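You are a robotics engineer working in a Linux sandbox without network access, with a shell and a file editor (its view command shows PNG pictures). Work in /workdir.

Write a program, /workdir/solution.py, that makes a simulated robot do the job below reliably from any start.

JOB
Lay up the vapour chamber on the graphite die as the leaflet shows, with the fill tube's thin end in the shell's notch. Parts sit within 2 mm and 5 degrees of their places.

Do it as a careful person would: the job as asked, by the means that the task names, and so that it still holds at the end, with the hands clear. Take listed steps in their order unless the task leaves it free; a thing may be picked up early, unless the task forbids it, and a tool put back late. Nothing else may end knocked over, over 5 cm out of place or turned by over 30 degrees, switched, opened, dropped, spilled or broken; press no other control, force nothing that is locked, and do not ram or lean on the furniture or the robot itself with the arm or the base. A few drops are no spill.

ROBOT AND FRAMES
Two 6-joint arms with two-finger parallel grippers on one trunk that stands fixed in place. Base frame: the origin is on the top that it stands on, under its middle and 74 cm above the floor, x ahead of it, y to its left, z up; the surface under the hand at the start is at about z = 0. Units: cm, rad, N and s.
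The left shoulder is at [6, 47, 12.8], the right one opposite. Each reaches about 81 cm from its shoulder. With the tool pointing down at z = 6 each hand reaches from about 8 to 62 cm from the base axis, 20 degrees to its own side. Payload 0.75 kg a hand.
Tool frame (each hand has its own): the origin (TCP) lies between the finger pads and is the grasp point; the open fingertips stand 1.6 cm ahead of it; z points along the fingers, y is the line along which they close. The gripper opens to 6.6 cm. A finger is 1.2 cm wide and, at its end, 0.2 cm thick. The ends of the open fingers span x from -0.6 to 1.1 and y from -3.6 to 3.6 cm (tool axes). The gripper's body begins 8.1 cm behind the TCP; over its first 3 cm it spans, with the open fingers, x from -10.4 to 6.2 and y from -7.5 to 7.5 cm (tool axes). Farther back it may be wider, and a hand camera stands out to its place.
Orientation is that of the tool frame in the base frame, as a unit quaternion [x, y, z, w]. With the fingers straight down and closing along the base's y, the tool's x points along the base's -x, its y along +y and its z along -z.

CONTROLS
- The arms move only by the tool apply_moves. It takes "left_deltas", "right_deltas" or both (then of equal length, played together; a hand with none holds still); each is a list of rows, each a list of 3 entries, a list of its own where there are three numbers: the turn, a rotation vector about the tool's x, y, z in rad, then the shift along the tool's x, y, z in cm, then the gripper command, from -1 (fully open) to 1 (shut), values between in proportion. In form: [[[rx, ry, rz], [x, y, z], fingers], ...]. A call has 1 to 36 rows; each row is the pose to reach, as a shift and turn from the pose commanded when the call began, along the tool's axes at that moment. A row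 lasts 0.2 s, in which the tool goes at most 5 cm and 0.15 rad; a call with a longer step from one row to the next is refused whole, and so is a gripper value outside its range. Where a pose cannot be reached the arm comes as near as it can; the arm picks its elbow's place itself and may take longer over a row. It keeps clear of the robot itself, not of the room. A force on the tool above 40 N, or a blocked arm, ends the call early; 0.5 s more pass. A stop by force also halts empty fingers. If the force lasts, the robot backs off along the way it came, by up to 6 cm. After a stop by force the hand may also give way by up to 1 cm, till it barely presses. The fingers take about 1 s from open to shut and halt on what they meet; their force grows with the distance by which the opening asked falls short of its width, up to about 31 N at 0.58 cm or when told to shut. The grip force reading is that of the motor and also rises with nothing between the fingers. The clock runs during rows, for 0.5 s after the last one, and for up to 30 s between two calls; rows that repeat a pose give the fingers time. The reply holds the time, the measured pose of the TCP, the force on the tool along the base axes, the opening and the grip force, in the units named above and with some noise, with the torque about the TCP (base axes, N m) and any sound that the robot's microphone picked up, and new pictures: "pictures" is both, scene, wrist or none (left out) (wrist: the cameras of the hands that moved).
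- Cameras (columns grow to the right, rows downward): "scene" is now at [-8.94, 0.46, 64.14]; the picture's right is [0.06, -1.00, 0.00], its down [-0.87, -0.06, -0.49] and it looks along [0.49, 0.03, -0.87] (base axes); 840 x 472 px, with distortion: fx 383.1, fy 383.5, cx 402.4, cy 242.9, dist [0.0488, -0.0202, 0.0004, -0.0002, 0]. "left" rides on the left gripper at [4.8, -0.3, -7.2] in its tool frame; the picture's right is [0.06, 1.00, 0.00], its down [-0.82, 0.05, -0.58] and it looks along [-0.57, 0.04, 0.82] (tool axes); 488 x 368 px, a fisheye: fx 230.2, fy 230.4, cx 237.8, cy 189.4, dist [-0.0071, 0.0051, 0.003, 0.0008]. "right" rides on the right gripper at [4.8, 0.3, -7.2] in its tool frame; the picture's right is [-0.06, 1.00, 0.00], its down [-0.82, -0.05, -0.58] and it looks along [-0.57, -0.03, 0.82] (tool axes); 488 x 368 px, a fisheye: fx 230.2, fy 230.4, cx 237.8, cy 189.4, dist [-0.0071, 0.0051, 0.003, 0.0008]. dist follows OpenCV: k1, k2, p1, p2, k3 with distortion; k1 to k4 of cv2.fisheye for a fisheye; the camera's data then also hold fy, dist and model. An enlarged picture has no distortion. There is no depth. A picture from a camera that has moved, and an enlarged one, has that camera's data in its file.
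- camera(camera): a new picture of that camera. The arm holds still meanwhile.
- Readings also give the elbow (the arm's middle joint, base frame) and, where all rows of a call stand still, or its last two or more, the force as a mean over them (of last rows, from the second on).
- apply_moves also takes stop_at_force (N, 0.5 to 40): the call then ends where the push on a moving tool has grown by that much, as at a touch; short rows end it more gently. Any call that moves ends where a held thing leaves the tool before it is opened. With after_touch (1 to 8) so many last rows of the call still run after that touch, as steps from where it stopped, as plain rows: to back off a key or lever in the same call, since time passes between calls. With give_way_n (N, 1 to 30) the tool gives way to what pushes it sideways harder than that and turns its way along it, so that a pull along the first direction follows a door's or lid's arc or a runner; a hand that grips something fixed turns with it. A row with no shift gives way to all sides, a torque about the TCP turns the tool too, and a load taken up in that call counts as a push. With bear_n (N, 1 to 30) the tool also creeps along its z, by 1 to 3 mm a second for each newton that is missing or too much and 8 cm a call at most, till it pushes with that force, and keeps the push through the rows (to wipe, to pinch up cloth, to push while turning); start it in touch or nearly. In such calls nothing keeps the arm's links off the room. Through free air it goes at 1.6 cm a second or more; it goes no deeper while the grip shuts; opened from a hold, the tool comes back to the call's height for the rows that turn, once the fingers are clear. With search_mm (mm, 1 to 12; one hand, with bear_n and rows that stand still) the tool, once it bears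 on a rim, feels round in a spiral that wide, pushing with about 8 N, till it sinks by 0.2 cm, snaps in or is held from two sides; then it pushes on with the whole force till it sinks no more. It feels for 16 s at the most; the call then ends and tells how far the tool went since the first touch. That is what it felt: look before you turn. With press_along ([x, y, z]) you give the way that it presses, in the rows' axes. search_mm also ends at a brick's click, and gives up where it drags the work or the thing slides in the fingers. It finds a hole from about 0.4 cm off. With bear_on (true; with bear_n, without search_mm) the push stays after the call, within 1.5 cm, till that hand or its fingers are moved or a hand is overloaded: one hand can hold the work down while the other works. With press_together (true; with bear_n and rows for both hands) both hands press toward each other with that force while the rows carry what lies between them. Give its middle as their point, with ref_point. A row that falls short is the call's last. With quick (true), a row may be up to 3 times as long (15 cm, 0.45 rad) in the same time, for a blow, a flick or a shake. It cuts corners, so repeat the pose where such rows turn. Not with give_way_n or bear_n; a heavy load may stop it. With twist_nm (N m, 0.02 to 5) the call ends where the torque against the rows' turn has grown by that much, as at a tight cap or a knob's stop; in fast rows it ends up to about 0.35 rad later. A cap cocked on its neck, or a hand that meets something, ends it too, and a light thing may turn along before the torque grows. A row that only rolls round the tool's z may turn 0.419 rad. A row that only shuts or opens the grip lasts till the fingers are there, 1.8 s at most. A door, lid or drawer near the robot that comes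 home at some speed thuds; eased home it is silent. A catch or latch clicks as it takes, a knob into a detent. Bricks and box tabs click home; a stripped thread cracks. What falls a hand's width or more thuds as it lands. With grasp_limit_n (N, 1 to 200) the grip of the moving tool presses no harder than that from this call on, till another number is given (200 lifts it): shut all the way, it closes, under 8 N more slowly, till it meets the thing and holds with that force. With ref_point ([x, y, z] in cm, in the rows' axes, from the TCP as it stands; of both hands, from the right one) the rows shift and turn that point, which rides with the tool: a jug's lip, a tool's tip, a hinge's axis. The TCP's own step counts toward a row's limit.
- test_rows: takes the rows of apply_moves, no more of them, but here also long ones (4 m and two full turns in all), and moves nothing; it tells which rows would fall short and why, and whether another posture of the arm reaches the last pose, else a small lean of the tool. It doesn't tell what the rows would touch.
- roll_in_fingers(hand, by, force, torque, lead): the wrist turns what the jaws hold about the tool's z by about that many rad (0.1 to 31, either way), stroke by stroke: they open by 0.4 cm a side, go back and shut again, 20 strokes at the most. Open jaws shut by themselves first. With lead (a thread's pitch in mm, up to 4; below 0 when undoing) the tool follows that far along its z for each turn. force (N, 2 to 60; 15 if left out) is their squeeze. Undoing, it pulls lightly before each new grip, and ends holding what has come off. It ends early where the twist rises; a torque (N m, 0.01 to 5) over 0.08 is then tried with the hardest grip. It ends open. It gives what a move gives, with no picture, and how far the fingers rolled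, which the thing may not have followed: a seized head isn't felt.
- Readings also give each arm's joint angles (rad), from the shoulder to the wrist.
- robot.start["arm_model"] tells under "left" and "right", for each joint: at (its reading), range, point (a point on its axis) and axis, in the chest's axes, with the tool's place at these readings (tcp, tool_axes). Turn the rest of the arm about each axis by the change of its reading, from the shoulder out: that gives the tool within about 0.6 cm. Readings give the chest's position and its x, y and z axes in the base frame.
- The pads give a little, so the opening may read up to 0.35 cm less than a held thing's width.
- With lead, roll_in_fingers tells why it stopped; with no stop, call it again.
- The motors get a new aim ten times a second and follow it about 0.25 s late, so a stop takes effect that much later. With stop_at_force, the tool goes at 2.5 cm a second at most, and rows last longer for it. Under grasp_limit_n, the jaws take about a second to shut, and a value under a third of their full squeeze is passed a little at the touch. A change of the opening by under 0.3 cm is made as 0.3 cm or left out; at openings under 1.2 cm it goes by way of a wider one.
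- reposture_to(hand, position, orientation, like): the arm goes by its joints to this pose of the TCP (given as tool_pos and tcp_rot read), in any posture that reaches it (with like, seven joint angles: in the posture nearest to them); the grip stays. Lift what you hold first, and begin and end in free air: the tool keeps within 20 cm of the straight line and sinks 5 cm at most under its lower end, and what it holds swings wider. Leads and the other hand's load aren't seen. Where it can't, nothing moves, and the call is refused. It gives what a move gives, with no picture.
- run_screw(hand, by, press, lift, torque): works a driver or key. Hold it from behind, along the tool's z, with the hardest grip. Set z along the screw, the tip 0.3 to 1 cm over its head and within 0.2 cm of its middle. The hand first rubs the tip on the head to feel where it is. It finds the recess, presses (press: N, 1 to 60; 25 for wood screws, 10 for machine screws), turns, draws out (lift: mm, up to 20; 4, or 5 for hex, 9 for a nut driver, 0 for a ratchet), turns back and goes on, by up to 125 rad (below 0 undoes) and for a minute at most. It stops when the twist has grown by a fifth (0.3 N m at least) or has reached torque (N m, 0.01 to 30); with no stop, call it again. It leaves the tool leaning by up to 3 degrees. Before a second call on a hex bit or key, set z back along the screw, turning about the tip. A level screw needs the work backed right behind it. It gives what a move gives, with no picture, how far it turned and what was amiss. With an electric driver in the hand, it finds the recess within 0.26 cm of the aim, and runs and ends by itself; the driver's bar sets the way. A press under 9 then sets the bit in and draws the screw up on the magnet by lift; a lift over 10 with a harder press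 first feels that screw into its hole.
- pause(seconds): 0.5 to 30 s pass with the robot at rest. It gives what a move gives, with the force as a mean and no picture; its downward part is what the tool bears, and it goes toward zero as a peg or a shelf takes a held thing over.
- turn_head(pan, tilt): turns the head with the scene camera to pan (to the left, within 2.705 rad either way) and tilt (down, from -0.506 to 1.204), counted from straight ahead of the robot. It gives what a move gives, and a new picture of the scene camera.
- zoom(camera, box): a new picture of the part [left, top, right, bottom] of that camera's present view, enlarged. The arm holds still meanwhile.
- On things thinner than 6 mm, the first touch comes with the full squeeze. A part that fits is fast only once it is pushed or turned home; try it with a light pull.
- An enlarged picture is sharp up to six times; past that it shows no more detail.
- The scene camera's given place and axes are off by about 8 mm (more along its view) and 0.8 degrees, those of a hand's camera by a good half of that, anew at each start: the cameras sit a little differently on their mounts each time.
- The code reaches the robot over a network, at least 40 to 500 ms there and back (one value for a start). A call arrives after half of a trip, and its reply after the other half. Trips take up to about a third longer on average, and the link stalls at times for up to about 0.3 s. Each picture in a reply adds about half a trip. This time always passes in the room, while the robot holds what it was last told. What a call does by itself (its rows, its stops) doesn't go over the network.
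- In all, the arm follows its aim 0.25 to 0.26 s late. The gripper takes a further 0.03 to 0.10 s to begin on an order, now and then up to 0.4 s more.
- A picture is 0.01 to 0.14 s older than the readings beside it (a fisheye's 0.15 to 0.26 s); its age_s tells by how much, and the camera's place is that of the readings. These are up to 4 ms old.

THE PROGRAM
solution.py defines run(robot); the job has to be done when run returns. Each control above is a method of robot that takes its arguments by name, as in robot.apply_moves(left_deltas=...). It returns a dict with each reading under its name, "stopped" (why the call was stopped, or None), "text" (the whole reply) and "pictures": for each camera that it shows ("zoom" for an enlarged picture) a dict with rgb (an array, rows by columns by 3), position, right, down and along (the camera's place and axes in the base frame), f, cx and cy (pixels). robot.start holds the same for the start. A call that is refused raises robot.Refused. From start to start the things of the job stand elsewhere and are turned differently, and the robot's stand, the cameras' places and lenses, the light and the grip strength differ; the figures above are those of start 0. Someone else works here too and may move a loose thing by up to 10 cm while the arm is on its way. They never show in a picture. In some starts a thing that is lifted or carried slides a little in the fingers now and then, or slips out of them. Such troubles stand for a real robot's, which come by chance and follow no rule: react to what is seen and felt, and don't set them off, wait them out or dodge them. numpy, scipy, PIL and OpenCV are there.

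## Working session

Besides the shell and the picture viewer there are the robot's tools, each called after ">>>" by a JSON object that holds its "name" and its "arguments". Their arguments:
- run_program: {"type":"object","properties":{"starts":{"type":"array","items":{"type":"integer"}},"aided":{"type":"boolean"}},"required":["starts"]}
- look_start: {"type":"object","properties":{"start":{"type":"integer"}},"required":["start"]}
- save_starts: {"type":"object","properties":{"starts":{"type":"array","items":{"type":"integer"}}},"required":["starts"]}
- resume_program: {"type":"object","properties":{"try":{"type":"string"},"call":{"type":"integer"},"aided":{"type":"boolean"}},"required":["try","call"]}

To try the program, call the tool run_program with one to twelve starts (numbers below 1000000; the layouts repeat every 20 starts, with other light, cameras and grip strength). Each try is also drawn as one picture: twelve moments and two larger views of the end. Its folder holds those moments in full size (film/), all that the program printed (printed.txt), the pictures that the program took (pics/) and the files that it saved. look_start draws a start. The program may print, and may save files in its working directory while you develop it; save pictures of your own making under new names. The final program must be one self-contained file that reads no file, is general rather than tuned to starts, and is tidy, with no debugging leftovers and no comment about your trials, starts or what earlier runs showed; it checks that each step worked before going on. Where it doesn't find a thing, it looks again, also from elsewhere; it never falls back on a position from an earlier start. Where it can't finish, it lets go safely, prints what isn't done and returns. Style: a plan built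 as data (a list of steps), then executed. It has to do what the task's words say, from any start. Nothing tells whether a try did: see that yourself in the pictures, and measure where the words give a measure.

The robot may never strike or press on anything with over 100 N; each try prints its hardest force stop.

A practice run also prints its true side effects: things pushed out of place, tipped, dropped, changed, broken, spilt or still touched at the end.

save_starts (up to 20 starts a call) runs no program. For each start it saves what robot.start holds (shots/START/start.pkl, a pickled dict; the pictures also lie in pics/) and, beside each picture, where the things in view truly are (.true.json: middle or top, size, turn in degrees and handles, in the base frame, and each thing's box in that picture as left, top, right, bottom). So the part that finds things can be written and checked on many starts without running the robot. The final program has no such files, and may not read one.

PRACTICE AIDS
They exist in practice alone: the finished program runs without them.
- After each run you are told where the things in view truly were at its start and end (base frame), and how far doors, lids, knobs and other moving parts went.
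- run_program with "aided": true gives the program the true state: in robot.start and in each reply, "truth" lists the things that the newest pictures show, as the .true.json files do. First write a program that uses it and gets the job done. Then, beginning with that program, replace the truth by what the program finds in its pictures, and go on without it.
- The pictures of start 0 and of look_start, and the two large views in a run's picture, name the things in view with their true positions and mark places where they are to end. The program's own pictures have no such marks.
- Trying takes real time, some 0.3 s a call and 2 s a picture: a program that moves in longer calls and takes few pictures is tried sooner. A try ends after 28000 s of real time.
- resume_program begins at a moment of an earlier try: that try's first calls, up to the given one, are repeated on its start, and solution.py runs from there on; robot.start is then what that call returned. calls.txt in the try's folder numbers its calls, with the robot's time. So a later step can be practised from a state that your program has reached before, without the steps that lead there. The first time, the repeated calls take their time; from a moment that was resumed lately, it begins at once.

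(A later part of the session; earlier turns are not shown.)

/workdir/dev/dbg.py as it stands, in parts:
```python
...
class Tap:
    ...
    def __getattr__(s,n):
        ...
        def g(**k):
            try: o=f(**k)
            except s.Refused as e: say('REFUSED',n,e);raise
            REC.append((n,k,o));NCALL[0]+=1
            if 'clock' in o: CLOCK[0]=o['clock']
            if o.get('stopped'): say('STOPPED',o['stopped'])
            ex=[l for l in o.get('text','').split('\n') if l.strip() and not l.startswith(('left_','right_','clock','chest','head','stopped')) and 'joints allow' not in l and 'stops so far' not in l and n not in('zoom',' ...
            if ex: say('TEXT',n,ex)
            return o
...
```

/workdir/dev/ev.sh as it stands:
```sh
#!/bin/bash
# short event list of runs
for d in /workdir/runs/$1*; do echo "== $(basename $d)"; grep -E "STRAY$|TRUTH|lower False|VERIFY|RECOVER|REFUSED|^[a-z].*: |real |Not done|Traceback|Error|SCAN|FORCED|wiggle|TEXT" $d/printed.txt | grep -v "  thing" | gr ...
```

>>> {"name": "run_program", "arguments": {"starts": [4,6,8,10], "aided": true}}

```text
start 4: the program ran to its end; ended at 1489 s after 999 calls; force stops 1, the hardest at 57 N; side effects: none; picture: runs/017_start4/film.png
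truly, at the start (base frame, cm): milled shell middle [26.8, 23.2, 2.3], turned -84.0 degrees; holed wick middle [35.2, 24.1, 1.9], turned -84.0 degrees; sintered ring middle [19.3, -5.6, 2.0], turned -70.0 degrees; sintered ring middle [20.8, -9.8, 2.0], turned -70.0 degrees; sintered ring middle [22.3, -14.0, 2.0], turned -70.0 degrees; fill tube middle [17.6, -13.4, 2.2], turned -70.0 degrees; closing sheet middle [43.7, 24.9, 1.9], turned -84.0 degrees; pressure block middle [36.1, -21.0, 1.5], turned -109.0 degrees; ring weight middle [57.0, -28.4, 1.3], turned -117.0 degrees; ribbed board middle [35.2, 24.1, 0.9], turned -84.0 degrees; pegged board middle [18.4, -10.7, 1.1], turned -70.0 degrees; lay-up leaflet middle [61.2, 3.6, 13.3], turned -88.0 degrees
truly, at the end (base frame, cm): milled shell middle [40.0, 0.0, 3.9], turned -90.0 degrees; holed wick middle [40.1, 0.0, 3.7], turned 90.0 degrees; sintered ring middle [40.0, -2.8, 4.0], turned 18.0 degrees; sintered ring middle [40.0, 2.8, 4.0], turned -23.0 degrees; sintered ring middle [40.1, 0.0, 4.0], turned -177.0 degrees; fill tube middle [37.1, -3.7, 4.8], turned 0.0 degrees; closing sheet middle [35.1, 7.8, 2.4], turned -103.0 degrees; pressure block middle [36.1, -21.0, 1.5], turned -109.0 degrees; ring weight middle [57.0, -28.4, 1.3], turned -117.0 degrees; ribbed board middle [35.2, 24.1, 0.9], turned -84.0 degrees; shell carton middle [64.5, 50.0, 5.5], turned -86.0 degrees; pegged board middle [18.4, -10.7, 1.1], turned -71.0 degrees
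he pins [40.48  0.55  4.2 ]
[984 1475] STOPPED stopped in row 5 (left hand): the held thing left the tool; the commanded pose is now the measured one
[984 1475] TEXT apply_moves ['stops so far: 1, the hardest at 57 N']
closing sheet on the pins: stopped in row 5 (left hand): the held thing left the tool; the commanded pose is now the measured one
[984 1475] RECOVER {'keep_hold': False}
[985 1476] TEXT apply_moves ['stops so far: 1, the hardest at 57 N']
[985 1476] LET GO None
[986 1477] TEXT apply_moves ['stops so far: 1, the hardest at 57 N']
[987 1478] TEXT apply_moves ['stops so far: 1, the hardest at 57 N']
[987 1478]    grip 1.1 -> 1.1 0.0 [ 1.5 -1.9  4.2] mm [-0.5 -0.4 -0. ] deg
[988 1479] TEXT apply_moves ['stops so far: 1, the hardest at 57 N']
[988 1479]    shift 2.50 [ 2.4 -1.  35.5] mm [-0.6 -0.8  0.2] deg F [0.6, -0.2, -4.3]
[989 1480] TEXT apply_moves ['stops so far: 1, the hardest at 57 N']
[990 1482] TEXT apply_moves ['stops so far: 1, the hardest at 57 N']
[990 1482]    grip 6.6 -> 6.56 0.0 [ 0.5 -0.8  3.3] mm [-0.3 -0.2 -0. ] deg
[991 1483] TEXT reposture_to ['stops so far: 1, the hardest at 57 N']
[992 1487] TEXT apply_moves ['stops so far: 1, the hardest at 57 N']
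[993 1488] TEXT reposture_to ['stops so far: 1, the hardest at 57 N']
[999 1488]    cand h 1.5 [30. 48. -8. 17.] 0.85@[42.6  0.6] 0.82@[36.   8.5] 0.72@[38.6  4.4] 0.60@[40.1  0.5]
[999 1488]    fit sheet [42.33  0.94  1.7 ] yaw 91 tilt 4 -0.003
[999 1488]    fit sheet [35.29  8.34  2.67] yaw 78 tilt 12 0.475
[999 1488]    fit sheet [38.42  4.25  1.75] yaw 169 tilt 3 0.045
[999 1488]   thing die [40.47  0.56 -0.  ] -89.8 tilt 0  fixed
[999 1488]   thing ribbed board [35.57 24.81 -0.02] 96.2 tilt 0  
[999 1488]   thing pegged board [ 18.81 -10.27   0.04] 110.0 tilt 0  
[999 1488]   thing block [ 36.72 -20.52   0.02] 71.5 tilt 0  
[999 1488]   thing weight [ 57.52 -27.67  -0.03] -0.1 tilt 0  
[999 1488]   thing shell [40.48  0.56  3.4 ] -90.0 tilt 0 STRAY fixed
[999 1488]   thing wick [40.55  0.54  3.59] -89.8 tilt 0 STRAY fixed
[999 1488]   thing ring [40.49  3.33  3.8 ] -90.0 tilt 0 STRAY fixed
[999 1488]   thing ring [40.46  0.47  3.8 ] 90.0 tilt 0 STRAY fixed
[999 1488]   thing ring [40.42 -2.21  3.79] -90.0 tilt 0 STRAY fixed
[999 1488]   thing tube [35.61 -2.03  3.92] -89.8 tilt 0 STRAY fixed
[999 1488]   thing sheet [35.29  8.34  2.67] 77.6 tilt 12 STRAY 
Not done: closing sheet on the pins; pressure block on the pins; ring weight on the block's peg
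[999 1488] real 2302 s

start 6: the program ran to its end; ended at 2534 s after 1255 calls; force stops 0; side effects: none; picture: runs/017_start6/film.png
truly, at the start (base frame, cm): milled shell middle [15.0, 24.3, 2.3], turned -60.0 degrees; holed wick middle [22.4, 28.6, 1.9], turned -60.0 degrees; sintered ring middle [5.6, -16.9, 2.0], turned -61.0 degrees; sintered ring middle [7.8, -20.9, 2.0], turned -61.0 degrees; sintered ring middle [10.0, -24.8, 2.0], turned -61.0 degrees; fill tube middle [5.2, -25.0, 2.2], turned -61.0 degrees; closing sheet middle [29.7, 32.9, 1.9], turned -60.0 degrees; pressure block middle [28.9, -29.9, 1.5], turned 169.0 degrees; ring weight middle [32.3, -7.2, 1.3], turned -24.0 degrees; ribbed board middle [22.4, 28.6, 0.9], turned -60.0 degrees; lay-up leaflet middle [48.9, 0.0, 13.3], turned -90.0 degrees; shell carton middle [49.5, 50.0, 5.5], turned -86.0 degrees; pegged board middle [5.5, -22.1, 1.1], turned -61.0 degrees; mesh roll middle [53.0, -47.0, 8.0], turned -80.0 degrees
truly, at the end (base frame, cm): milled shell middle [25.0, 0.0, 3.9], turned -90.0 degrees; fill tube middle [20.1, -2.6, 3.9], turned -90.0 degrees; closing sheet middle [25.0, 0.0, 4.3], turned -90.0 degrees; pressure block middle [25.0, 0.0, 6.0], turned 90.0 degrees; ring weight middle [46.1, -54.7, 2.5], turned 129.0 degrees; shell carton middle [49.5, 50.0, 5.5], turned -86.0 degrees; ribbed board middle [22.4, 28.6, 0.9], turned -60.0 degrees; mesh roll middle [53.0, -47.0, 8.0], turned -80.0 degrees; mesh roll middle [52.0, -56.7, 8.0], turned -106.0 degrees; pegged board middle [5.6, -22.2, 1.1], turned -61.0 degrees
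]    fit weight [18.35 -5.09  1.92] yaw 0 tilt 7 -0.191
[1249 2474]    fit weight [26.14 -5.2   1.77] yaw 0 tilt 7 -0.127
[1249 2474]    fit weight [26.18  6.84  1.79] yaw 0 tilt 6 -0.09
[1249 2474]    cand h 0.8 [  1.  13. -27. -13.] 0.31@[  4.  -24.5] 0.27@[  4.9 -15.4] 0.25@[  9.4 -22.9] 0.21@[  6.4 -17.4]
[1249 2474]    fit weight [  4.31 -24.91  -0.19] yaw 0 tilt 2 -0.27
[1249 2474]    fit weight [  5.31 -15.8    1.1 ] yaw 1 tilt 14 -0.134
[1249 2474]    fit weight [  8.56 -22.04   2.54] yaw -0 tilt 10 -0.191
[1250 2474]    cand h 0.8 [ 19.  37. -33. -22.] 0.10@[ 18.8 -33. ] 0.10@[ 21.4 -33. ] 0.10@[ 24. -33.] 0.10@[ 26.5 -33. ]
[1251 2474]    fit weight [ 18.83 -32.98   0.8 ] yaw 0 tilt 0 -0.3
[1251 2474]    fit weight [ 21.79 -33.41  -0.  ] yaw 0 tilt 0 -0.3
[1251 2474]    fit weight [ 23.96 -32.98   0.8 ] yaw 0 tilt 0 -0.3
[1251 2474]    fit weight [ 26.52 -32.98   0.8 ] yaw 0 tilt 0 -0.3
[1252 2474]    cand h 0.8 [ 7. 37. 16. 41.] 0.51@[ 9.3 38.9] 0.31@[32.1 28.9] 0.30@[27.4 37.3] 0.30@[14.9 19.1]
[1253 2474]    fit weight [ 9.03 40.06  0.44] yaw 0 tilt 12 -0.214
[1254 2474]    cand h 0.8 [ 39.  48. -55. -47.] 0.32@[ 46.5 -52.7] 0.20@[ 43.7 -52.6] 0.18@[ 45.4 -55. ] 0.16@[ 45.6 -48.1]
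[1254 2474]    fit weight [ 46.83 -52.6    0.74] yaw 1 tilt 19 -0.118
[1254 2474]    cand h 0.0 [-12  68 -58  58] 0.41@[27.2 -5. ] 0.40@[27.4  6.8] 0.40@[ 65.4 -47.8] 0.39@[ 46.8 -55. ]
[1254 2474]    fit weight [26.08 -5.2   1.88] yaw 0 tilt 7 -0.13
[1254 2474]    fit weight [26.24  6.96  1.83] yaw -0 tilt 7 -0.138
[1254 2474]    fit weight [ 45.85 -54.9    0.58] yaw -0 tilt 4 -0.091
[1255 2474]    fit weight [15.76 -4.73  4.97] yaw -1 tilt 28 -0.35
[1255 2474]   thing die [25.16  0.84  0.01] -90.3 tilt 0  fixed
[1255 2474]   thing ribbed board [22.62 29.63  0.06] 120.2 tilt 0  
[1255 2474]   thing pegged board [  5.56 -21.31  -0.02] 119.0 tilt 0  
[1255 2474]   thing shell [25.12  0.8   3.41] -90.2 tilt 0 STRAY fixed
[1255 2474]   thing wick [25.12  0.71  3.61] -90.1 tilt 0 STRAY fixed
[1255 2474]   thing ring [25.21  3.59  3.81] 179.8 tilt 0 STRAY fixed
[1255 2474]   thing ring [25.16  0.8   3.81] -157.7 tilt 0 STRAY fixed
[1255 2474]   thing ring [25.13 -2.    3.81] -90.2 tilt 0 STRAY fixed
[1255 2474]   thing tube [20.22 -1.7   3.92] -90.2 tilt 0 STRAY fixed
[1255 2474]   thing sheet [25.16  0.79  4.21] -90.3 tilt 0 STRAY fixed
[1255 2474]   thing block [25.19  0.82  4.46] -90.1 tilt 0 STRAY fixed
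Not done: ring weight on the block's peg
[1255 2474] real 4021 s

start 8: the program ran to its end; ended at 779 s after 425 calls; force stops 0; side effects: none; picture: runs/017_start8/film.png
truly, at the start (base frame, cm): milled shell middle [19.0, 27.3, 2.3], turned -80.0 degrees; holed wick middle [27.3, 28.7, 1.9], turned -80.0 degrees; sintered ring middle [15.3, -20.5, 2.0], turned -72.0 degrees; sintered ring middle [16.6, -24.8, 2.0], turned -72.0 degrees; sintered ring middle [18.0, -29.1, 2.0], turned -72.0 degrees; fill tube middle [13.3, -28.3, 2.2], turned -72.0 degrees; closing sheet middle [35.7, 30.2, 1.9], turned -80.0 degrees; pressure block middle [26.8, -26.9, 1.5], turned 92.0 degrees; ring weight middle [31.3, -13.2, 1.3], turned 165.0 degrees; lay-up leaflet middle [53.4, -0.9, 13.3], turned -88.0 degrees; ribbed board middle [27.3, 28.7, 0.9], turned -80.0 degrees; pegged board middle [14.2, -25.6, 1.1], turned -72.0 degrees
truly, at the end (base frame, cm): milled shell middle [30.0, 0.0, 3.9], turned -90.0 degrees; holed wick middle [30.0, -0.1, 3.7], turned 90.0 degrees; sintered ring middle [15.3, -20.5, 2.0], turned -72.0 degrees; sintered ring middle [27.0, -4.4, 2.0], turned 51.0 degrees; sintered ring middle [18.0, -29.1, 2.0], turned -72.0 degrees; fill tube middle [13.3, -28.3, 2.2], turned -72.0 degrees; closing sheet middle [35.7, 30.2, 1.9], turned -80.0 degrees; pressure block middle [26.8, -26.9, 1.5], turned 92.0 degrees; ring weight middle [31.3, -13.2, 1.3], turned 165.0 degrees; ribbed board middle [27.3, 28.7, 0.9], turned -80.0 degrees; shell carton middle [54.5, 50.0, 5.5], turned -86.0 degrees; pegged board middle [14.2, -25.6, 1.1], turned -72.0 degrees; mesh roll middle [56.5, -56.5, 8.0], turned -105.0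 degrees; mesh roll middle [58.0, -47.0, 8.0], turned -80.0 degrees
be [ 14.69 -27.95   2.2 ] -72.2 tilt 0  
[402 724]   thing shell [31.36  0.47  3.4 ] -89.7 tilt 0 STRAY fixed
[402 724]   thing wick [31.37  0.46  3.6 ] -90.8 tilt 0 STRAY fixed
[402 724]   thing ring [28.22 -3.95  1.84] -22.5 tilt 13 STRAY 
[402 724] TRUTH ring [([15.3, -20.5, 2.0], -72.0, 0), ([27.0, -4.4, 2.0], 51.0, 0), ([18.0, -29.1, 2.0], -72.0, 0)]
[402 724] PICK ring left cost 6.67 tips [ 0.    0.   -0.02] [-0.39  0.   -0.92] at [28.22 -3.95  1.84] tilt 13 STRAY
[405 735]    fit ring [28.38 -3.82  1.9 ] yaw 158 tilt 0 0.235
[405 735] look l [28.15 -4.12 12.2 ] innov [ 0.9 -0.2  0.3] mm [-0.3  0.2 -0.1] deg  die:0.09 shel:0.37 wick:0.44 ring:0.58  4.6s
[405 735] PICK ring left cost 6.35 tips [ 0.    0.   -0.12] [ 0.  0. -1.] at [28.38 -3.82  1.91] tilt 1 STRAY
[408 748]    fit ring [28.33 -3.9   1.76] yaw -22 tilt 7 0.093
[408 748] look l [28.31 -3.97 12.1 ] innov [ 0.8  0.1 -0.1] mm [ 0.1  0.4 -0. ] deg  die:0.47 shel:0.29 wick:0.17 ring:0.59  5.0s
[411 754] look l [28.34 -3.99  5.3 ] innov [-0.7 -0.3 -0. ] mm [-0.  -0.1  0. ] deg  die:0.46 shel:0.30 wick:0.19 ring:0.52  2.0s
[412 757]    stroke [-1.2 -3.4 12.1] mm [-1.2 -0.5 -0.2] deg
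[413 759]    stroke [-1.1 -1.1 11.8] mm [-0.6 -0.4  0.1] deg
[414 761]    stroke [-1.  -0.7 11.9] mm [-0.8 -0.4 -0. ] deg
[415 763]    stroke [-1.1 -0.9 11.7] mm [-0.5 -0.4 -0. ] deg
ring on post 1: the left hand does not come to rest where it should
[415 763] RECOVER {'keep_hold': False}
[417 767]    shift 6.95 [-0.4 -0.7 69.9] mm [-0.3  0.1 -0.2] deg F [-7.8, 19.0, -4.3]
[425 776]   thing die [31.33  0.52  0.  ] -89.7 tilt 0  fixed
[425 776]   thing ribbed board [28.44 29.22  0.01] 100.1 tilt 0  
[425 776]   thing pegged board [ 15.54 -25.23   0.04] 108.0 tilt 0  
[425 776]   thing sheet [36.94 30.76  1.82] 100.0 tilt 0  
[425 776]   thing block [ 28.22 -26.55  -0.02] 92.4 tilt 0  
[425 776]   thing weight [ 32.7  -12.7    0.04] 0.0 tilt 0  
[425 776]   thing ring [ 16.65 -20.17   1.81] 0.0 tilt 0  
[425 776]   thing ring [ 19.44 -28.75   1.81] -0.0 tilt 0  
[425 776]   thing tube [ 14.69 -27.95   2.2 ] -72.2 tilt 0  
[425 776]   thing shell [31.36  0.47  3.4 ] -89.7 tilt 0 STRAY fixed
[425 776]   thing wick [31.37  0.46  3.6 ] -90.8 tilt 0 STRAY fixed
[425 776]   thing ring [28.38 -3.95  1.83] -22.2 tilt 6 STRAY 
Not done: ring on post 1; ring on post 2; ring on post 3; fill tube in the forks and the notch; closing sheet on the pins; pressure block on the pins; ring weight on the block's peg
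[425 776] real 1011 s

start 10: the program ran to its end; ended at 834 s after 561 calls; force stops 8, the hardest at 59 N; side effects: none; picture: runs/017_start10/film.png
truly, at the start (base frame, cm): milled shell middle [20.2, 28.3, 2.3], turned -94.0 degrees; holed wick middle [28.7, 27.7, 1.9], turned -94.0 degrees; sintered ring middle [20.5, -17.2, 2.0], turned -104.0 degrees; sintered ring middle [19.4, -21.5, 2.0], turned -104.0 degrees; sintered ring middle [18.4, -25.9, 2.0], turned -104.0 degrees; fill tube middle [14.8, -22.8, 2.2], turned -104.0 degrees; closing sheet middle [37.2, 27.2, 1.9], turned -94.0 degrees; pressure block middle [25.4, -41.5, 1.5], turned 12.0 degrees; ring weight middle [36.1, -25.4, 1.3], turned -41.0 degrees; pegged board middle [16.9, -20.9, 1.1], turned -104.0 degrees; lay-up leaflet middle [52.2, -3.1, 13.3], turned -90.0 degrees; ribbed board middle [28.7, 27.7, 0.9], turned -94.0 degrees; mesh roll middle [58.0, -47.0, 8.0], turned -80.0 degrees
truly, at the end (base frame, cm): milled shell middle [30.0, 0.0, 3.9], turned -90.0 degrees; holed wick middle [30.0, 0.0, 3.7], turned 89.0 degrees; sintered ring middle [25.7, -9.9, 0.2], turned -144.0 degrees; sintered ring middle [30.1, 2.9, 4.0], turned 112.0 degrees; sintered ring middle [18.4, -25.9, 2.0], turned -104.0 degrees; fill tube middle [14.8, -22.8, 2.2], turned -104.0 degrees; closing sheet middle [37.2, 27.2, 1.9], turned -94.0 degrees; pressure block middle [25.4, -41.5, 1.5], turned 12.0 degrees; ring weight middle [36.1, -25.4, 1.3], turned -41.0 degrees; ribbed board middle [28.7, 27.7, 0.9], turned -94.0 degrees; shell carton middle [54.5, 50.0, 5.5], turned -86.0 degrees; mesh roll middle [56.5, -56.5, 8.0], turned -105.0 degrees; mesh roll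 middle [58.0, -47.0, 8.0], turned -80.0 degrees; pegged board middle [16.9, -20.9, 1.1], turned -104.0 degrees
s [ 0.    0.   -0.02] [ 0.39  0.   -0.92] at [ 26.21 -10.15   0.14] tilt 5 STRAY
[543 812] TEXT apply_moves ['stops so far: 7, the hardest at 59 N']
[545 812]    fit ring [ 26.28 -10.06   0.05] yaw 45 tilt 7 0.233
[545 812] look r [ 26.2  -10.14  10.39] innov [1.1 0.8 0. ] mm [-0.  -0.4  0.4] deg  die:0.14 ring:0.56  3.5s
[546 816] TEXT apply_moves ['stops so far: 7, the hardest at 59 N']
[548 816] look r [ 25.94 -10.37   2.03] innov [-2.   0.4  2. ] mm [-0.6  0.3  0.3] deg  die:0.22 ring:0.45  1.7s
[549 819] STOPPED stopped in row 5 (right hand): the force on the tool passed its limit at 54 N (the readings are from after the stop); the commanded pose is now the measured one
[549 819] TEXT apply_moves ['stops so far: 8, the hardest at 59 N']
ring on post 2: stopped in row 5 (right hand): the force on the tool passed its limit at 54 N (the readings are from after the stop); the commanded pose is now the measured one
[549 819] RECOVER {'keep_hold': False}
[550 820] TEXT apply_moves ['stops so far: 8, the hardest at 59 N']
[551 823] TEXT apply_moves ['stops so far: 8, the hardest at 59 N']
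[551 823]    shift 10.11 [ 0.4  1.6 93.1] mm [-0.9  0.6  0.2] deg F [0.4, -0.1, -5.9]
[552 823] TEXT apply_moves ['stops so far: 8, the hardest at 59 N']
[552 823]    shift 0.81 [1.9 1.5 7.3] mm [-0.2 -0.2  0.1] deg F [-3.5, -8.0, -3.4]
[553 824] TEXT reposture_to ['stops so far: 8, the hardest at 59 N']
[554 832] TEXT apply_moves ['stops so far: 8, the hardest at 59 N']
[555 833] TEXT reposture_to ['stops so far: 8, the hardest at 59 N']
[561 833]   thing die [30.53  0.02  0.01] -89.7 tilt 0  fixed
[561 833]   thing ribbed board [28.99 27.86  0.04] 86.3 tilt 0  
[561 833]   thing pegged board [ 17.48 -21.23  -0.01] 76.4 tilt 0  
[561 833]   thing sheet [37.53 27.34  1.81] 86.7 tilt 0  
[561 833]   thing block [ 26.03 -42.     0.04] 12.2 tilt 1  
[561 833]   thing weight [ 36.81 -25.64   0.02] 0.0 tilt 0  
[561 833]   thing ring [ 18.99 -26.24   1.81] -0.0 tilt 0  
[561 833]   thing tube [ 15.34 -23.04   2.2 ] -103.8 tilt 0  
[561 833]   thing shell [30.53 -0.02  3.41] -89.8 tilt 0 STRAY fixed
[561 833]   thing wick [30.57 -0.04  3.61] -90.0 tilt 0 STRAY fixed
[561 833]   thing ring [30.58  2.79  3.8 ] 0.2 tilt 0 STRAY fixed
[561 833]   thing ring [ 26.01 -10.01   0.26] 45.4 tilt 5 STRAY 
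Not done: ring on post 2; ring on post 3; fill tube in the forks and the notch; closing sheet on the pins; pressure block on the pins; ring weight on the block's peg
[561 833] real 1080 s
```

```bash
cd /workdir/dev; sed -i "s/and 'joints allow' not in l/and 'joints allow' not in l and 'stops so far' not in l/" dbg.py; X="RECOVER|stops so far|wiggle" W=200 ./ev.sh 017_start4;  X="RECOVER|stops so far|wiggle" W=200 ./ev.sh 017_start6
```

```text
== 017_start4
[30 36] FORCED DROP shell share 0.17 [28.54 18.94  9.22]
shell on the die's pins: forced drop
[49 53] TRUTH shell [([28.4, 18.1, 2.1], -88.0, 14)]
[49 53] PICK shell left cost 1.36 tips [0.  0.  0.1] [ 0.2  -0.   -0.98] at [28.59 18.76  1.81] tilt 15 STRAY
[52 85] PICK shell left cost 1.32 tips [0.  0.  0.1] [ 0.2  -0.   -0.98] at [28.77 19.1   1.91] tilt 14 STRAY
shell on the die's pins: the left hand does not come to rest where it should
[93 149] TRUTH shell [([39.6, -0.2, 11.2], -90.0, 1)]
shell on the die's pins: the die is not where it was
[120 173] TRUTH shell [([28.2, 18.0, 2.1], -88.0, 14)]
[120 173] SCAN shell 28.32149993728148 18.627089580248686
[135 198] PICK shell left cost 1.44 tips [0.  0.  0.1] [ 0.2  -0.   -0.98] at [28.37 19.48  2.01] tilt 14 STRAY
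[138 241] PICK shell left cost 1.49 tips [0.  0.  0.1] [ 0.2  -0.   -0.98] at [28.43 19.23  1.84] tilt 14 STRAY
[172 287]   lower False
[189 310]   lower False
shell on the die's pins: the left arm cannot reach there
[193 316] TRUTH shell [([39.1, -0.7, 10.6], -90.0, 13)]
shell on the die's pins: the left arm cannot reach there
[200 322] TRUTH shell [([32.5, 0.1, 10.8], -91.0, 4)]
shell on the die's pins: the left hand does not come to rest where it should
[233 354] TRUTH shell [([24.2, 19.8, 1.8], -87.0, 23)]
[233 354] SCAN shell 24.533247958604836 20.24178102822442
[241 377] PICK shell left cost 4.00 tips [-1.49  0.    0.1 ] [ 0.2   0.   -0.98] at [24.97 21.2   1.79] tilt 23 STRAY
shell on the die's pins: the shell lies the other way round
[258 391] TRUTH shell [([24.2, 19.8, 1.8], -87.0, 23)]
[258 391] PICK shell left cost 3.16 tips [0.   0.   0.15] [ 0.39 -0.   -0.92] at [24.53 20.24  1.76] tilt 22 STRAY
[261 399] PICK shell left cost 3.15 tips [0.   0.   0.15] [ 0.39 -0.   -0.92] at [24.59 20.96  1.89] tilt 22 STRAY
[313 456] VERIFY shell True | 0.30 [ 0.1  0.1 -0. ] mm [ 0.   0.  -0.2] deg | 0.31 [ 0.1  0.1 -0.2] mm [ 0.1  0.1 -0.2] deg
[329 476] FORCED DROP wick share 0.43 [35.47 12.49  9.56]
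wick over the posts: forced drop
[348 495] TRUTH wick [([35.3, 11.9, 1.7], -76.0, 21)]
[348 495] PICK wick left cost 2.05 tips [ 0.    0.   -0.07] [ 0.2   0.   -0.98] at [35.63 12.41  1.73] tilt 20 STRAY
[351 504] PICK wick left cost 2.13 tips [ 0.    0.   -0.07] [ 0.2   0.   -0.98] at [35.52 12.85  2.08] tilt 20 STRAY
[382 546] VERIFY wick True | 0.13 [ 0.7 -0.2 -0. ] mm [-0.  -0.   0.2] deg | 0.08 [ 1.8 -0.3  5.8] mm [ 0.5 -3.   0. ] deg
[398 571] FORCED DROP ring share 0.51 [32.52 -2.05  8.99]
ring on post 1: forced drop
[419 591] TRUTH ring [([19.3, -5.6, 2.0], -70.0, 0), ([29.8, 13.8, 0.2], 124.0, 0), ([22.3, -14.0, 2.0], -70.0, 0)]
[419 591] PICK ring left cost 0.60 tips [ 0.    0.   -0.12] [ 0.  0. -1.] at [29.51 14.1   1.1 ] tilt 2 STRAY
[422 618] PICK ring left cost 0.89 tips [ 0.    0.   -0.12] [ 0.  0. -1.] at [30.17 15.02  0.45] tilt 1 STRAY
[458 671] VERIFY ring True | 0.14 [ 0.  -0.3  0. ] mm [ 0. -0. -0.] deg | 0.19 [ 0.1 -0.6  0.9] mm [ 0.2 -0.3 -0. ] deg
[476 699] FORCED DROP ring share 0.72 [34.8  -1.91  9.59]
ring on post 2: forced drop
[497 716] TRUTH ring [([19.3, -5.6, 2.0], -70.0, 0), ([40.1, 2.8, 4.0], -23.0, 0), ([34.2, -2.1, 2.0], -88.0, 0)]
[497 716] PICK ring right cost 1.72 tips [ 0.    0.   -0.07] [ 0.2   0.   -0.98] at [34.6  -1.55  1.92] tilt 6 STRAY
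[500 763] PICK ring right cost 1.90 tips [ 0.    0.   -0.07] [ 0.2   0.   -0.98] at [34.73 -1.87  2.18] tilt 1 STRAY
[538 817] VERIFY ring True | 0.16 [-0.2 -1.   0. ] mm [ 0. -0. -0.] deg | 0.25 [-0.1 -0.7  1.2] mm [-0.1 -0.5  0. ] deg
[553 840] FORCED DROP ring share 0.55 [32.16 -4.27  9.33]
ring on post 3: forced drop
[572 858] TRUTH ring [([20.5, -6.0, 1.0], 53.0, 0), ([40.1, 2.8, 4.0], -23.0, 0), ([40.0, 0.0, 4.0], -177.0, 0)]
[572 858] PICK ring right cost 0.54 tips [ 0.    0.   -0.12] [ 0.  0. -1.] at [20.76 -5.59  1.25] tilt 0 STRAY
[575 866] PICK ring right cost 0.60 tips [ 0.    0.   -0.12] [ 0.  0. -1.] at [21.02 -6.14  1.28] tilt 0 STRAY
[619 926]   lower False
[625 934]   lower False
[628 937]   lower False
ring on post 3: the die is not where it was
[635 944] TRUTH ring [([38.0, -2.5, 11.4], 23.0, 0), ([40.1, 2.8, 4.0], -23.0, 0), ([40.0, 0.0, 4.0], -177.0, 0)]
[655 960] VERIFY ring True | 0.17 [-0.6  0.2  0. ] mm [ 0. -0. -0.] deg | 0.25 [-0.5 -0.3  0.6] mm [ 0.1 -0.1  0. ] deg
[670 979] FORCED DROP tube share 0.02 [ 20.53 -11.59   9.44]
fill tube in the forks and the notch: forced drop
[689 996] TRUTH tube [([20.7, -11.5, 2.0], -63.0, 32)]
[689 996] PICK tube right cost 1.10 tips [ 0.   -0.35 -0.45] [ 0.  0. -1.] at [ 21.16 -11.17   2.09] tilt 18 STRAY
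[692 1007] PICK tube right cost 1.03 tips [ 0.   -0.35 -0.45] [ 0.  0. -1.] at [ 21.38 -11.52   1.59] tilt 14 STRAY
[733 1057] VERIFY tube True | 0.34 [1.3 0.4 0. ] mm [ 0. -0. -0.] deg | 0.37 [ 1.3  0.4 -0.2] mm [-0.  -0.8 -0. ] deg
[751 1082] FORCED DROP sheet share 0.78 [35.83  5.45  9.33]
closing sheet on the pins: forced drop
[769 1105] TRUTH sheet [([35.1, 7.5, 2.4], -97.0, 11)]
[769 1105] PICK sheet left cost 1.80 tips [ 0.    0.   -0.09] [-0.2   0.   -0.98] at [35.26  8.05  2.69] tilt 11 STRAY
[772 1125] PICK sheet left cost 1.76 tips [ 0.    0.   -0.09] [-0.2   0.   -0.98] at [35.39  8.54  2.61] tilt 9 STRAY
closing sheet on the pins: the fingers missed the sheet
[802 1166] TRUTH sheet [([35.6, 7.4, 2.5], -97.0, 13)]
[802 1166] PICK sheet left cost 2.52 tips [ 0.    0.   -0.09] [-0.2   0.   -0.98] at [35.83  7.96  2.69] tilt 13 STRAY
[805 1172] PICK sheet left cost 1.83 tips [ 0.    0.   -0.09] [-0.2   0.   -0.98] at [35.9   8.42  2.74] tilt 11 STRAY
closing sheet on the pins: the fingers missed the sheet
[835 1214] TRUTH sheet [([35.7, 7.3, 2.5], -98.0, 13)]
[835 1214] SCAN sheet 35.92252671030984 7.80256748775145
[843 1220] PICK sheet left cost 2.31 tips [ 0.    0.   -0.09] [-0.2   0.   -0.98] at [40.28  5.37  5.07] tilt 2 STRAY
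closing sheet on the pins: the sheet is not where it was
[856 1249] TRUTH sheet [([35.7, 7.3, 2.5], -98.0, 13)]
[856 1249] PICK sheet left cost 2.65 tips [ 0.    0.   -0.09] [-0.2   0.   -0.98] at [40.27  3.31  4.21] tilt 1 STRAY
[859 1256] PICK sheet left cost 2.66 tips [ 0.    0.   -0.09] [-0.2   0.   -0.98] at [40.37  3.95  4.39] tilt 2 STRAY
closing sheet on the pins: the sheet is not where it was
[878 1282] TRUTH sheet [([35.7, 7.3, 2.5], -98.0, 13)]
[878 1282] PICK sheet left cost 2.75 tips [ 0.    0.   -0.09] [-0.2   0.   -0.98] at [40.07  3.31  4.46] tilt 1 STRAY
[881 1289] PICK sheet left cost 2.81 tips [ 0.    0.   -0.09] [-0.2   0.   -0.98] at [40.    2.22  4.76] tilt 3 STRAY
closing sheet on the pins: stopped in row 3 (left hand): the held thing left the tool; the commanded pose is now the measured one
[910 1327] TRUTH sheet [([35.7, 7.3, 2.5], -98.0, 13)]
[910 1327] SCAN sheet 35.911979454742905 7.794775250882275
[918 1360] PICK sheet left cost 2.81 tips [ 0.    0.   -0.09] [ 0.2   0.   -0.98] at [39.78  5.02  5.88] tilt 11 STRAY
closing sheet on the pins: the sheet is not where it was
[933 1376] TRUTH sheet [([35.7, 7.3, 2.5], -98.0, 13)]
[933 1376] PICK sheet left cost 4.19 tips [ 0.    0.   -0.04] [-0.39  0.   -0.92] at [35.91  7.79  2.66] tilt 13 STRAY
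[936 1398] PICK sheet left cost 2.83 tips [ 0.    0.   -0.04] [-0.39  0.   -0.92] at [36.03  8.2   2.61] tilt 4 STRAY
closing sheet on the pins: stopped in row 1 (left hand): the held thing left the tool; the commanded pose is now the measured one
[966 1442] TRUTH sheet [([35.6, 6.8, 2.5], -95.0, 12)]
[966 1442] PICK sheet left cost 2.96 tips [ 1.49  0.   -0.09] [-0.2   0.   -0.98] at [35.8   7.33  2.68] tilt 12 STRAY
[969 1449] PICK sheet left cost 2.99 tips [ 1.49  0.   -0.09] [-0.2   0.   -0.98] at [35.97  7.86  2.69] tilt 13 STRAY
closing sheet on the pins: stopped in row 5 (left hand): the held thing left the tool; the commanded pose is now the measured one
Not done: closing sheet on the pins; pressure block on the pins; ring weight on the block's peg
[999 1488] real 2302 s
== 017_start6
[29 38] FORCED DROP shell share 0.30 [16.26 17.29  9.34]
shell on the die's pins: forced drop
[48 56] TRUTH shell [([15.2, 16.1, 1.4], -55.0, 21)]
[48 56] PICK shell left cost 1.70 tips [0.   0.   0.05] [ 0.  0. -1.] at [15.46 17.14  1.28] tilt 23 STRAY
shell on the die's pins: the shell lies the other way round
[65 92] TRUTH shell [([15.2, 16.1, 1.4], -55.0, 21)]
[65 92] PICK shell left cost 1.68 tips [0.   0.   0.05] [ 0.  0. -1.] at [15.43 17.12  1.27] tilt 21 STRAY
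[69 105] PICK shell left cost 1.69 tips [0.   0.   0.05] [ 0.  0. -1.] at [15.51 17.16  1.23] tilt 21 STRAY
[95 148]   lower False
[117 166] VERIFY shell True | 0.33 [-0.3 -0.4 -0. ] mm [0.  0.  0.1] deg | 0.33 [-0.3 -0.4 -0.1] mm [0.1 0.4 0.1] deg
[132 189] FORCED DROP wick share 0.47 [21.24 15.12  9.57]
wick over the posts: forced drop
[150 208] TRUTH wick [([23.4, 15.4, 0.1], -65.0, 0)]
[150 208] PICK wick left cost 0.36 tips [ 0.    0.   -0.12] [ 0.  0. -1.] at [23.52 16.34  0.27] tilt 0 STRAY
[153 217] PICK wick left cost 0.47 tips [ 0.    0.   -0.12] [ 0.  0. -1.] at [23.64 16.42  0.16] tilt 2 STRAY
[186 263] VERIFY wick True | 0.23 [-0.  -0.9 -0. ] mm [-0.  -0.   0.1] deg | 0.33 [ 0.  -0.8 -0.7] mm [0.5 0.1 0.2] deg
[203 291] FORCED DROP ring share 0.85 [22.02  1.85  9.62]
ring on post 1: forced drop
[222 311] TRUTH ring [([5.6, -16.9, 2.0], -61.0, 0), ([7.8, -20.9, 2.0], -61.0, 0), ([21.0, 7.7, 2.2], 70.0, 18)]
[222 311] PICK ring right cost 1.14 tips [ 0.    0.   -0.12] [ 0.  0. -1.] at [20.89  8.57  2.72] tilt 18 STRAY
[227 330] PICK ring left cost 1.60 tips [ 0.    0.   -0.07] [ 0.2   0.   -0.98] at [21.34  8.45  2.2 ] tilt 18 STRAY
ring on post 1: stopped in row 4 (left hand): the held thing left the tool; the commanded pose is now the measured one
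[263 374] TRUTH ring [([5.6, -16.9, 2.0], -61.0, 0), ([7.8, -20.9, 2.0], -61.0, 0), ([20.8, 7.8, 2.2], 67.0, 16)]
[263 374] PICK ring left cost 1.30 tips [ 0.    0.   -0.12] [ 0.  0. -1.] at [20.93  8.73  2.32] tilt 21 STRAY
[266 384] PICK ring left cost 1.06 tips [ 0.    0.   -0.12] [ 0.  0. -1.] at [20.99  8.73  2.29] tilt 16 STRAY
ring on post 1: the fingers missed the ring
[298 424] TRUTH ring [([5.6, -16.9, 2.0], -61.0, 0), ([7.8, -20.9, 2.0], -61.0, 0), ([20.8, 7.7, 2.0], 65.0, 0)]
[298 424] SCAN ring 20.8700010595301 8.593237855705983
[304 431] PICK ring left cost 0.55 tips [ 0.    0.   -0.12] [ 0.  0. -1.] at [20.99  8.56  2.02] tilt 0 STRAY
[307 441] PICK ring left cost 0.31 tips [ 0.    0.   -0.12] [ 0.  0. -1.] at [20.86  8.57  2.12] tilt 1 STRAY
[342 482] VERIFY ring True | 0.23 [ 0.8 -0.   0. ] mm [0. 0. 0.] deg | 0.28 [ 0.5 -0.1  1. ] mm [ 0.2 -0.1 -0. ] deg
[359 509] FORCED DROP ring share 0.15 [ 11.38 -15.12   9.79]
[360 511] TEXT apply_moves ['heard: thud']
ring on post 2: forced drop
[377 527] TRUTH ring [([5.7, -16.9, 2.0], -61.0, 0), ([11.4, -16.1, 0.2], -73.0, 0), ([25.1, 2.7, 4.0], 22.0, 0)]
[377 527] PICK ring right cost 0.16 tips [ 0.    0.   -0.12] [ 0.  0. -1.] at [ 11.35 -15.17   0.25] tilt 0 STRAY
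[380 535] PICK ring right cost 0.16 tips [ 0.    0.   -0.12] [ 0.  0. -1.] at [ 11.35 -15.29   0.35] tilt 1 STRAY
[415 586] VERIFY ring True | 0.22 [ 0.4 -0.   0. ] mm [ 0. -0.  0.] deg | 0.33 [ 0.1 -0.1  1.4] mm [ 0.3 -0.4  0. ] deg
[430 606] FORCED DROP ring share 0.50 [14.58 -8.55  9.56]
[431 608] TEXT apply_moves ['heard: thud']
ring on post 3: forced drop
[448 624] TRUTH ring [([15.3, -9.5, 0.2], -55.0, 0), ([25.0, -0.1, 4.0], 152.0, 0), ([25.1, 2.7, 4.0], 22.0, 0)]
[448 624] PICK ring right cost 0.23 tips [ 0.    0.   -0.12] [ 0.  0. -1.] at [15.12 -8.58  0.57] tilt 2 STRAY
[451 632] PICK ring right cost 0.24 tips [ 0.    0.   -0.12] [ 0.  0. -1.] at [15.24 -8.8   0.32] tilt 0 STRAY
[486 684] VERIFY ring True | 0.20 [ 0.2 -0.   0. ] mm [0. 0. 0.] deg | 0.23 [ 0.2 -0.2  0.6] mm [ 0.2 -0.2  0. ] deg
[501 705] FORCED DROP tube share 0.37 [ 11.41 -14.57   9.69]
[502 707] TEXT apply_moves ['heard: thud']
fill tube in the forks and the notch: forced drop
[519 722] TRUTH tube [([11.6, -15.3, 0.4], -73.0, 0)]
[519 722] PICK tube right cost 2.88 tips [ 0.   -0.35 -0.45] [ 0.  0. -1.] at [ 11.59 -14.25   0.33] tilt 8 STRAY
[522 736] PICK tube right cost 0.28 tips [ 0.   -0.35 -0.45] [ 0.  0. -1.] at [ 11.55 -14.44   0.47] tilt 2 STRAY
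[558 778] VERIFY tube True | 0.28 [ 0.9  0.4 -0. ] mm [0. 0. 0.] deg | 0.34 [ 1.1  0.5 -1.3] mm [-0.  -1.5 -0. ] deg
[575 804] FORCED DROP sheet share 0.86 [19.4   3.57  9.51]
closing sheet on the pins: forced drop
[592 824] TRUTH sheet [([19.2, 3.7, 3.1], -86.0, 14)]
[592 824] PICK sheet right cost 5.47 tips [ 0.    0.   -0.09] [-0.2   0.   -0.98] at [19.34  4.52  3.11] tilt 13 STRAY
[595 839] PICK sheet right cost 5.54 tips [ 0.    0.   -0.09] [-0.2   0.   -0.98] at [19.36  4.45  3.02] tilt 15 STRAY
closing sheet on the pins: the right hand does not come to rest where it should
[620 874] TRUTH sheet [([19.1, 5.1, 1.9], -86.0, 0)]
[620 874] PICK sheet left cost 4.28 tips [ 0.    0.   -0.14] [ 0.  0. -1.] at [18.92  4.47  2.8 ] tilt 10 STRAY
[623 882] PICK sheet left cost 5.33 tips [ 0.    0.   -0.14] [ 0.  0. -1.] at [19.5   3.73  2.03] tilt 6 STRAY
closing sheet on the pins: the left hand does not come to rest where it should
[644 920] TRUTH sheet [([19.1, 5.1, 1.9], -86.0, 0)]
[644 920] SCAN sheet 19.36656049008213 3.255592314551956
[655 952] PICK sheet left cost 4.45 tips [ 0.    0.   -0.14] [ 0.  0. -1.] at [19.18  5.85  1.78] tilt 1 STRAY
[658 956] PICK sheet left cost 4.52 tips [ 0.    0.   -0.14] [ 0.  0. -1.] at [19.29  6.07  1.81] tilt 1 STRAY
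closing sheet on the pins: the left hand does not come to rest where it should
[679 987] TRUTH sheet [([19.1, 5.1, 1.9], -86.0, 0)]
[679 987] PICK sheet left cost 4.02 tips [-1.49  0.   -0.09] [ 0.2   0.   -0.98] at [19.04  5.97  2.25] tilt 0 STRAY
[682 994] PICK sheet left cost 3.44 tips [-1.49  0.   -0.09] [ 0.2   0.   -0.98] at [19.15  6.28  1.92] tilt 1 STRAY
[727 1068]   lower False
[730 1071]   lower False
[741 1090]   lower False
[754 1104]   lower False
[774 1123] VERIFY sheet True | 0.83 [ 0.1 -0.5  0. ] mm [-0.  0. -0.] deg | 0.91 [-0.  -0.3  0.8] mm [0.2 0.  0. ] deg
[791 1147] FORCED DROP block share 0.11 [ 27.78 -25.3    9.41]
[792 1148] TEXT apply_moves ['heard: thud']
pressure block on the pins: forced drop
[807 1163] TRUTH block [([27.7, -26.0, 1.5], -178.0, 0)]
[807 1163] PICK block right cost 0.36 tips [0.  0.  0.6] [ 0.  0. -1.] at [ 27.88 -25.29  -0.19] tilt 0 STRAY
[810 1175] PICK block right cost 0.36 tips [0.  0.  0.6] [ 0.  0. -1.] at [ 27.87 -25.39  -0.15] tilt 0 STRAY
[852 1232] VERIFY block True | 0.35 [ 0.4 -0.2  0. ] mm [-0.  -0.   0.2] deg | 0.40 [ 0.1 -0.3 -0.7] mm [0.4 0.5 0. ] deg
[868 1257] FORCED DROP weight share 0.68 [22.88  0.35  9.57]
ring weight on the block's peg: forced drop
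[889 1277] TRUTH weight [([46.1, -54.7, 2.5], 129.0, 90)]
[889 1277] SCAN weight 22.896421412969815 0.36390335543049085
[903 1344] PICK weight right cost 1.17 tips [0.  0.  1.2] [ 0.  0. -1.] at [24.83  2.03  8.2 ] tilt 20 STRAY
ring weight on the block's peg: the weight is not where it was
[922 1391] TRUTH weight [([46.1, -54.7, 2.5], 129.0, 90)]
[922 1391] SCAN weight 24.827030740923462 2.0317039035145767
[935 1460] SCAN weight 22.896421412969815 0.36390335543049085
[951 1529] PICK weight left cost 1.66 tips [0.  0.  1.2] [ 0.  0. -1.] at [25.25  2.72  7.01] tilt 28 STRAY
ring weight on the block's peg: the weight is not where it was
[969 1542] TRUTH weight [([46.1, -54.7, 2.5], 129.0, 90)]
[969 1542] SCAN weight 25.2505208606873 2.7229132892981722
[982 1613] SCAN weight 24.827030740923462 2.0317039035145767
[995 1642] SCAN weight 22.896421412969815 0.36390335543049085
[1014 1722] PICK weight left cost 1.37 tips [0.  0.  1.2] [ 0.  0. -1.] at [24.87  2.61  6.83] tilt 23 STRAY
ring weight on the block's peg: the weight is not where it was
[1032 1735] TRUTH weight [([46.1, -54.7, 2.5], 129.0, 90)]
[1032 1735] SCAN weight 24.87121550417646 2.6138033083533676
[1045 1811] SCAN weight 25.2505208606873 2.7229132892981722
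[1057 1844] SCAN weight 24.827030740923462 2.0317039035145767
[1073 1906] PICK weight left cost 1.06 tips [0.  0.  1.2] [ 0.  0. -1.] at [25.55  3.67  7.51] tilt 14 STRAY
ring weight on the block's peg: the weight is not where it was
[1091 1920] TRUTH weight [([46.1, -54.7, 2.5], 129.0, 90)]
[1091 1920] SCAN weight 25.554059766121295 3.6691940149174225
[1103 1994] SCAN weight 24.87121550417646 2.6138033083533676
[1118 2051] PICK weight left cost 0.85 tips [0.  0.  1.2] [ 0.  0. -1.] at [21.13 -3.42  6.05] tilt 12 STRAY
ring weight on the block's peg: the weight is not where it was
[1136 2069] TRUTH weight [([46.1, -54.7, 2.5], 129.0, 90)]
[1136 2069] SCAN weight 21.446072222919728 -2.6673065580126867
[1151 2135] PICK weight right cost 1.64 tips [0.  0.  1.2] [ 0.  0. -1.] at [24.52  1.89  7.22] tilt 27 STRAY
ring weight on the block's peg: the weight is not where it was
[1170 2188] TRUTH weight [([46.1, -54.7, 2.5], 129.0, 90)]
[1170 2188] SCAN weight 24.523685228934504 1.8873440853102552
[1184 2253] SCAN weight 21.446072222919728 -2.6673065580126867
[1204 2342] PICK weight left cost 1.33 tips [0.  0.  1.2] [ 0.  0. -1.] at [24.19  0.29  7.58] tilt 23 STRAY
ring weight on the block's peg: the weight is not where it was
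[1222 2355] TRUTH weight [([46.1, -54.7, 2.5], 129.0, 90)]
[1222 2355] SCAN weight 24.193469964059364 0.28568500146825093
[1237 2461] PICK weight left cost 1.12 tips [0.  0.  1.2] [ 0.  0. -1.] at [25.27 -5.02  6.5 ] tilt 14 STRAY
ring weight on the block's peg: the weight is not where it was
Not done: ring weight on the block's peg
[1255 2474] real 4021 s
```

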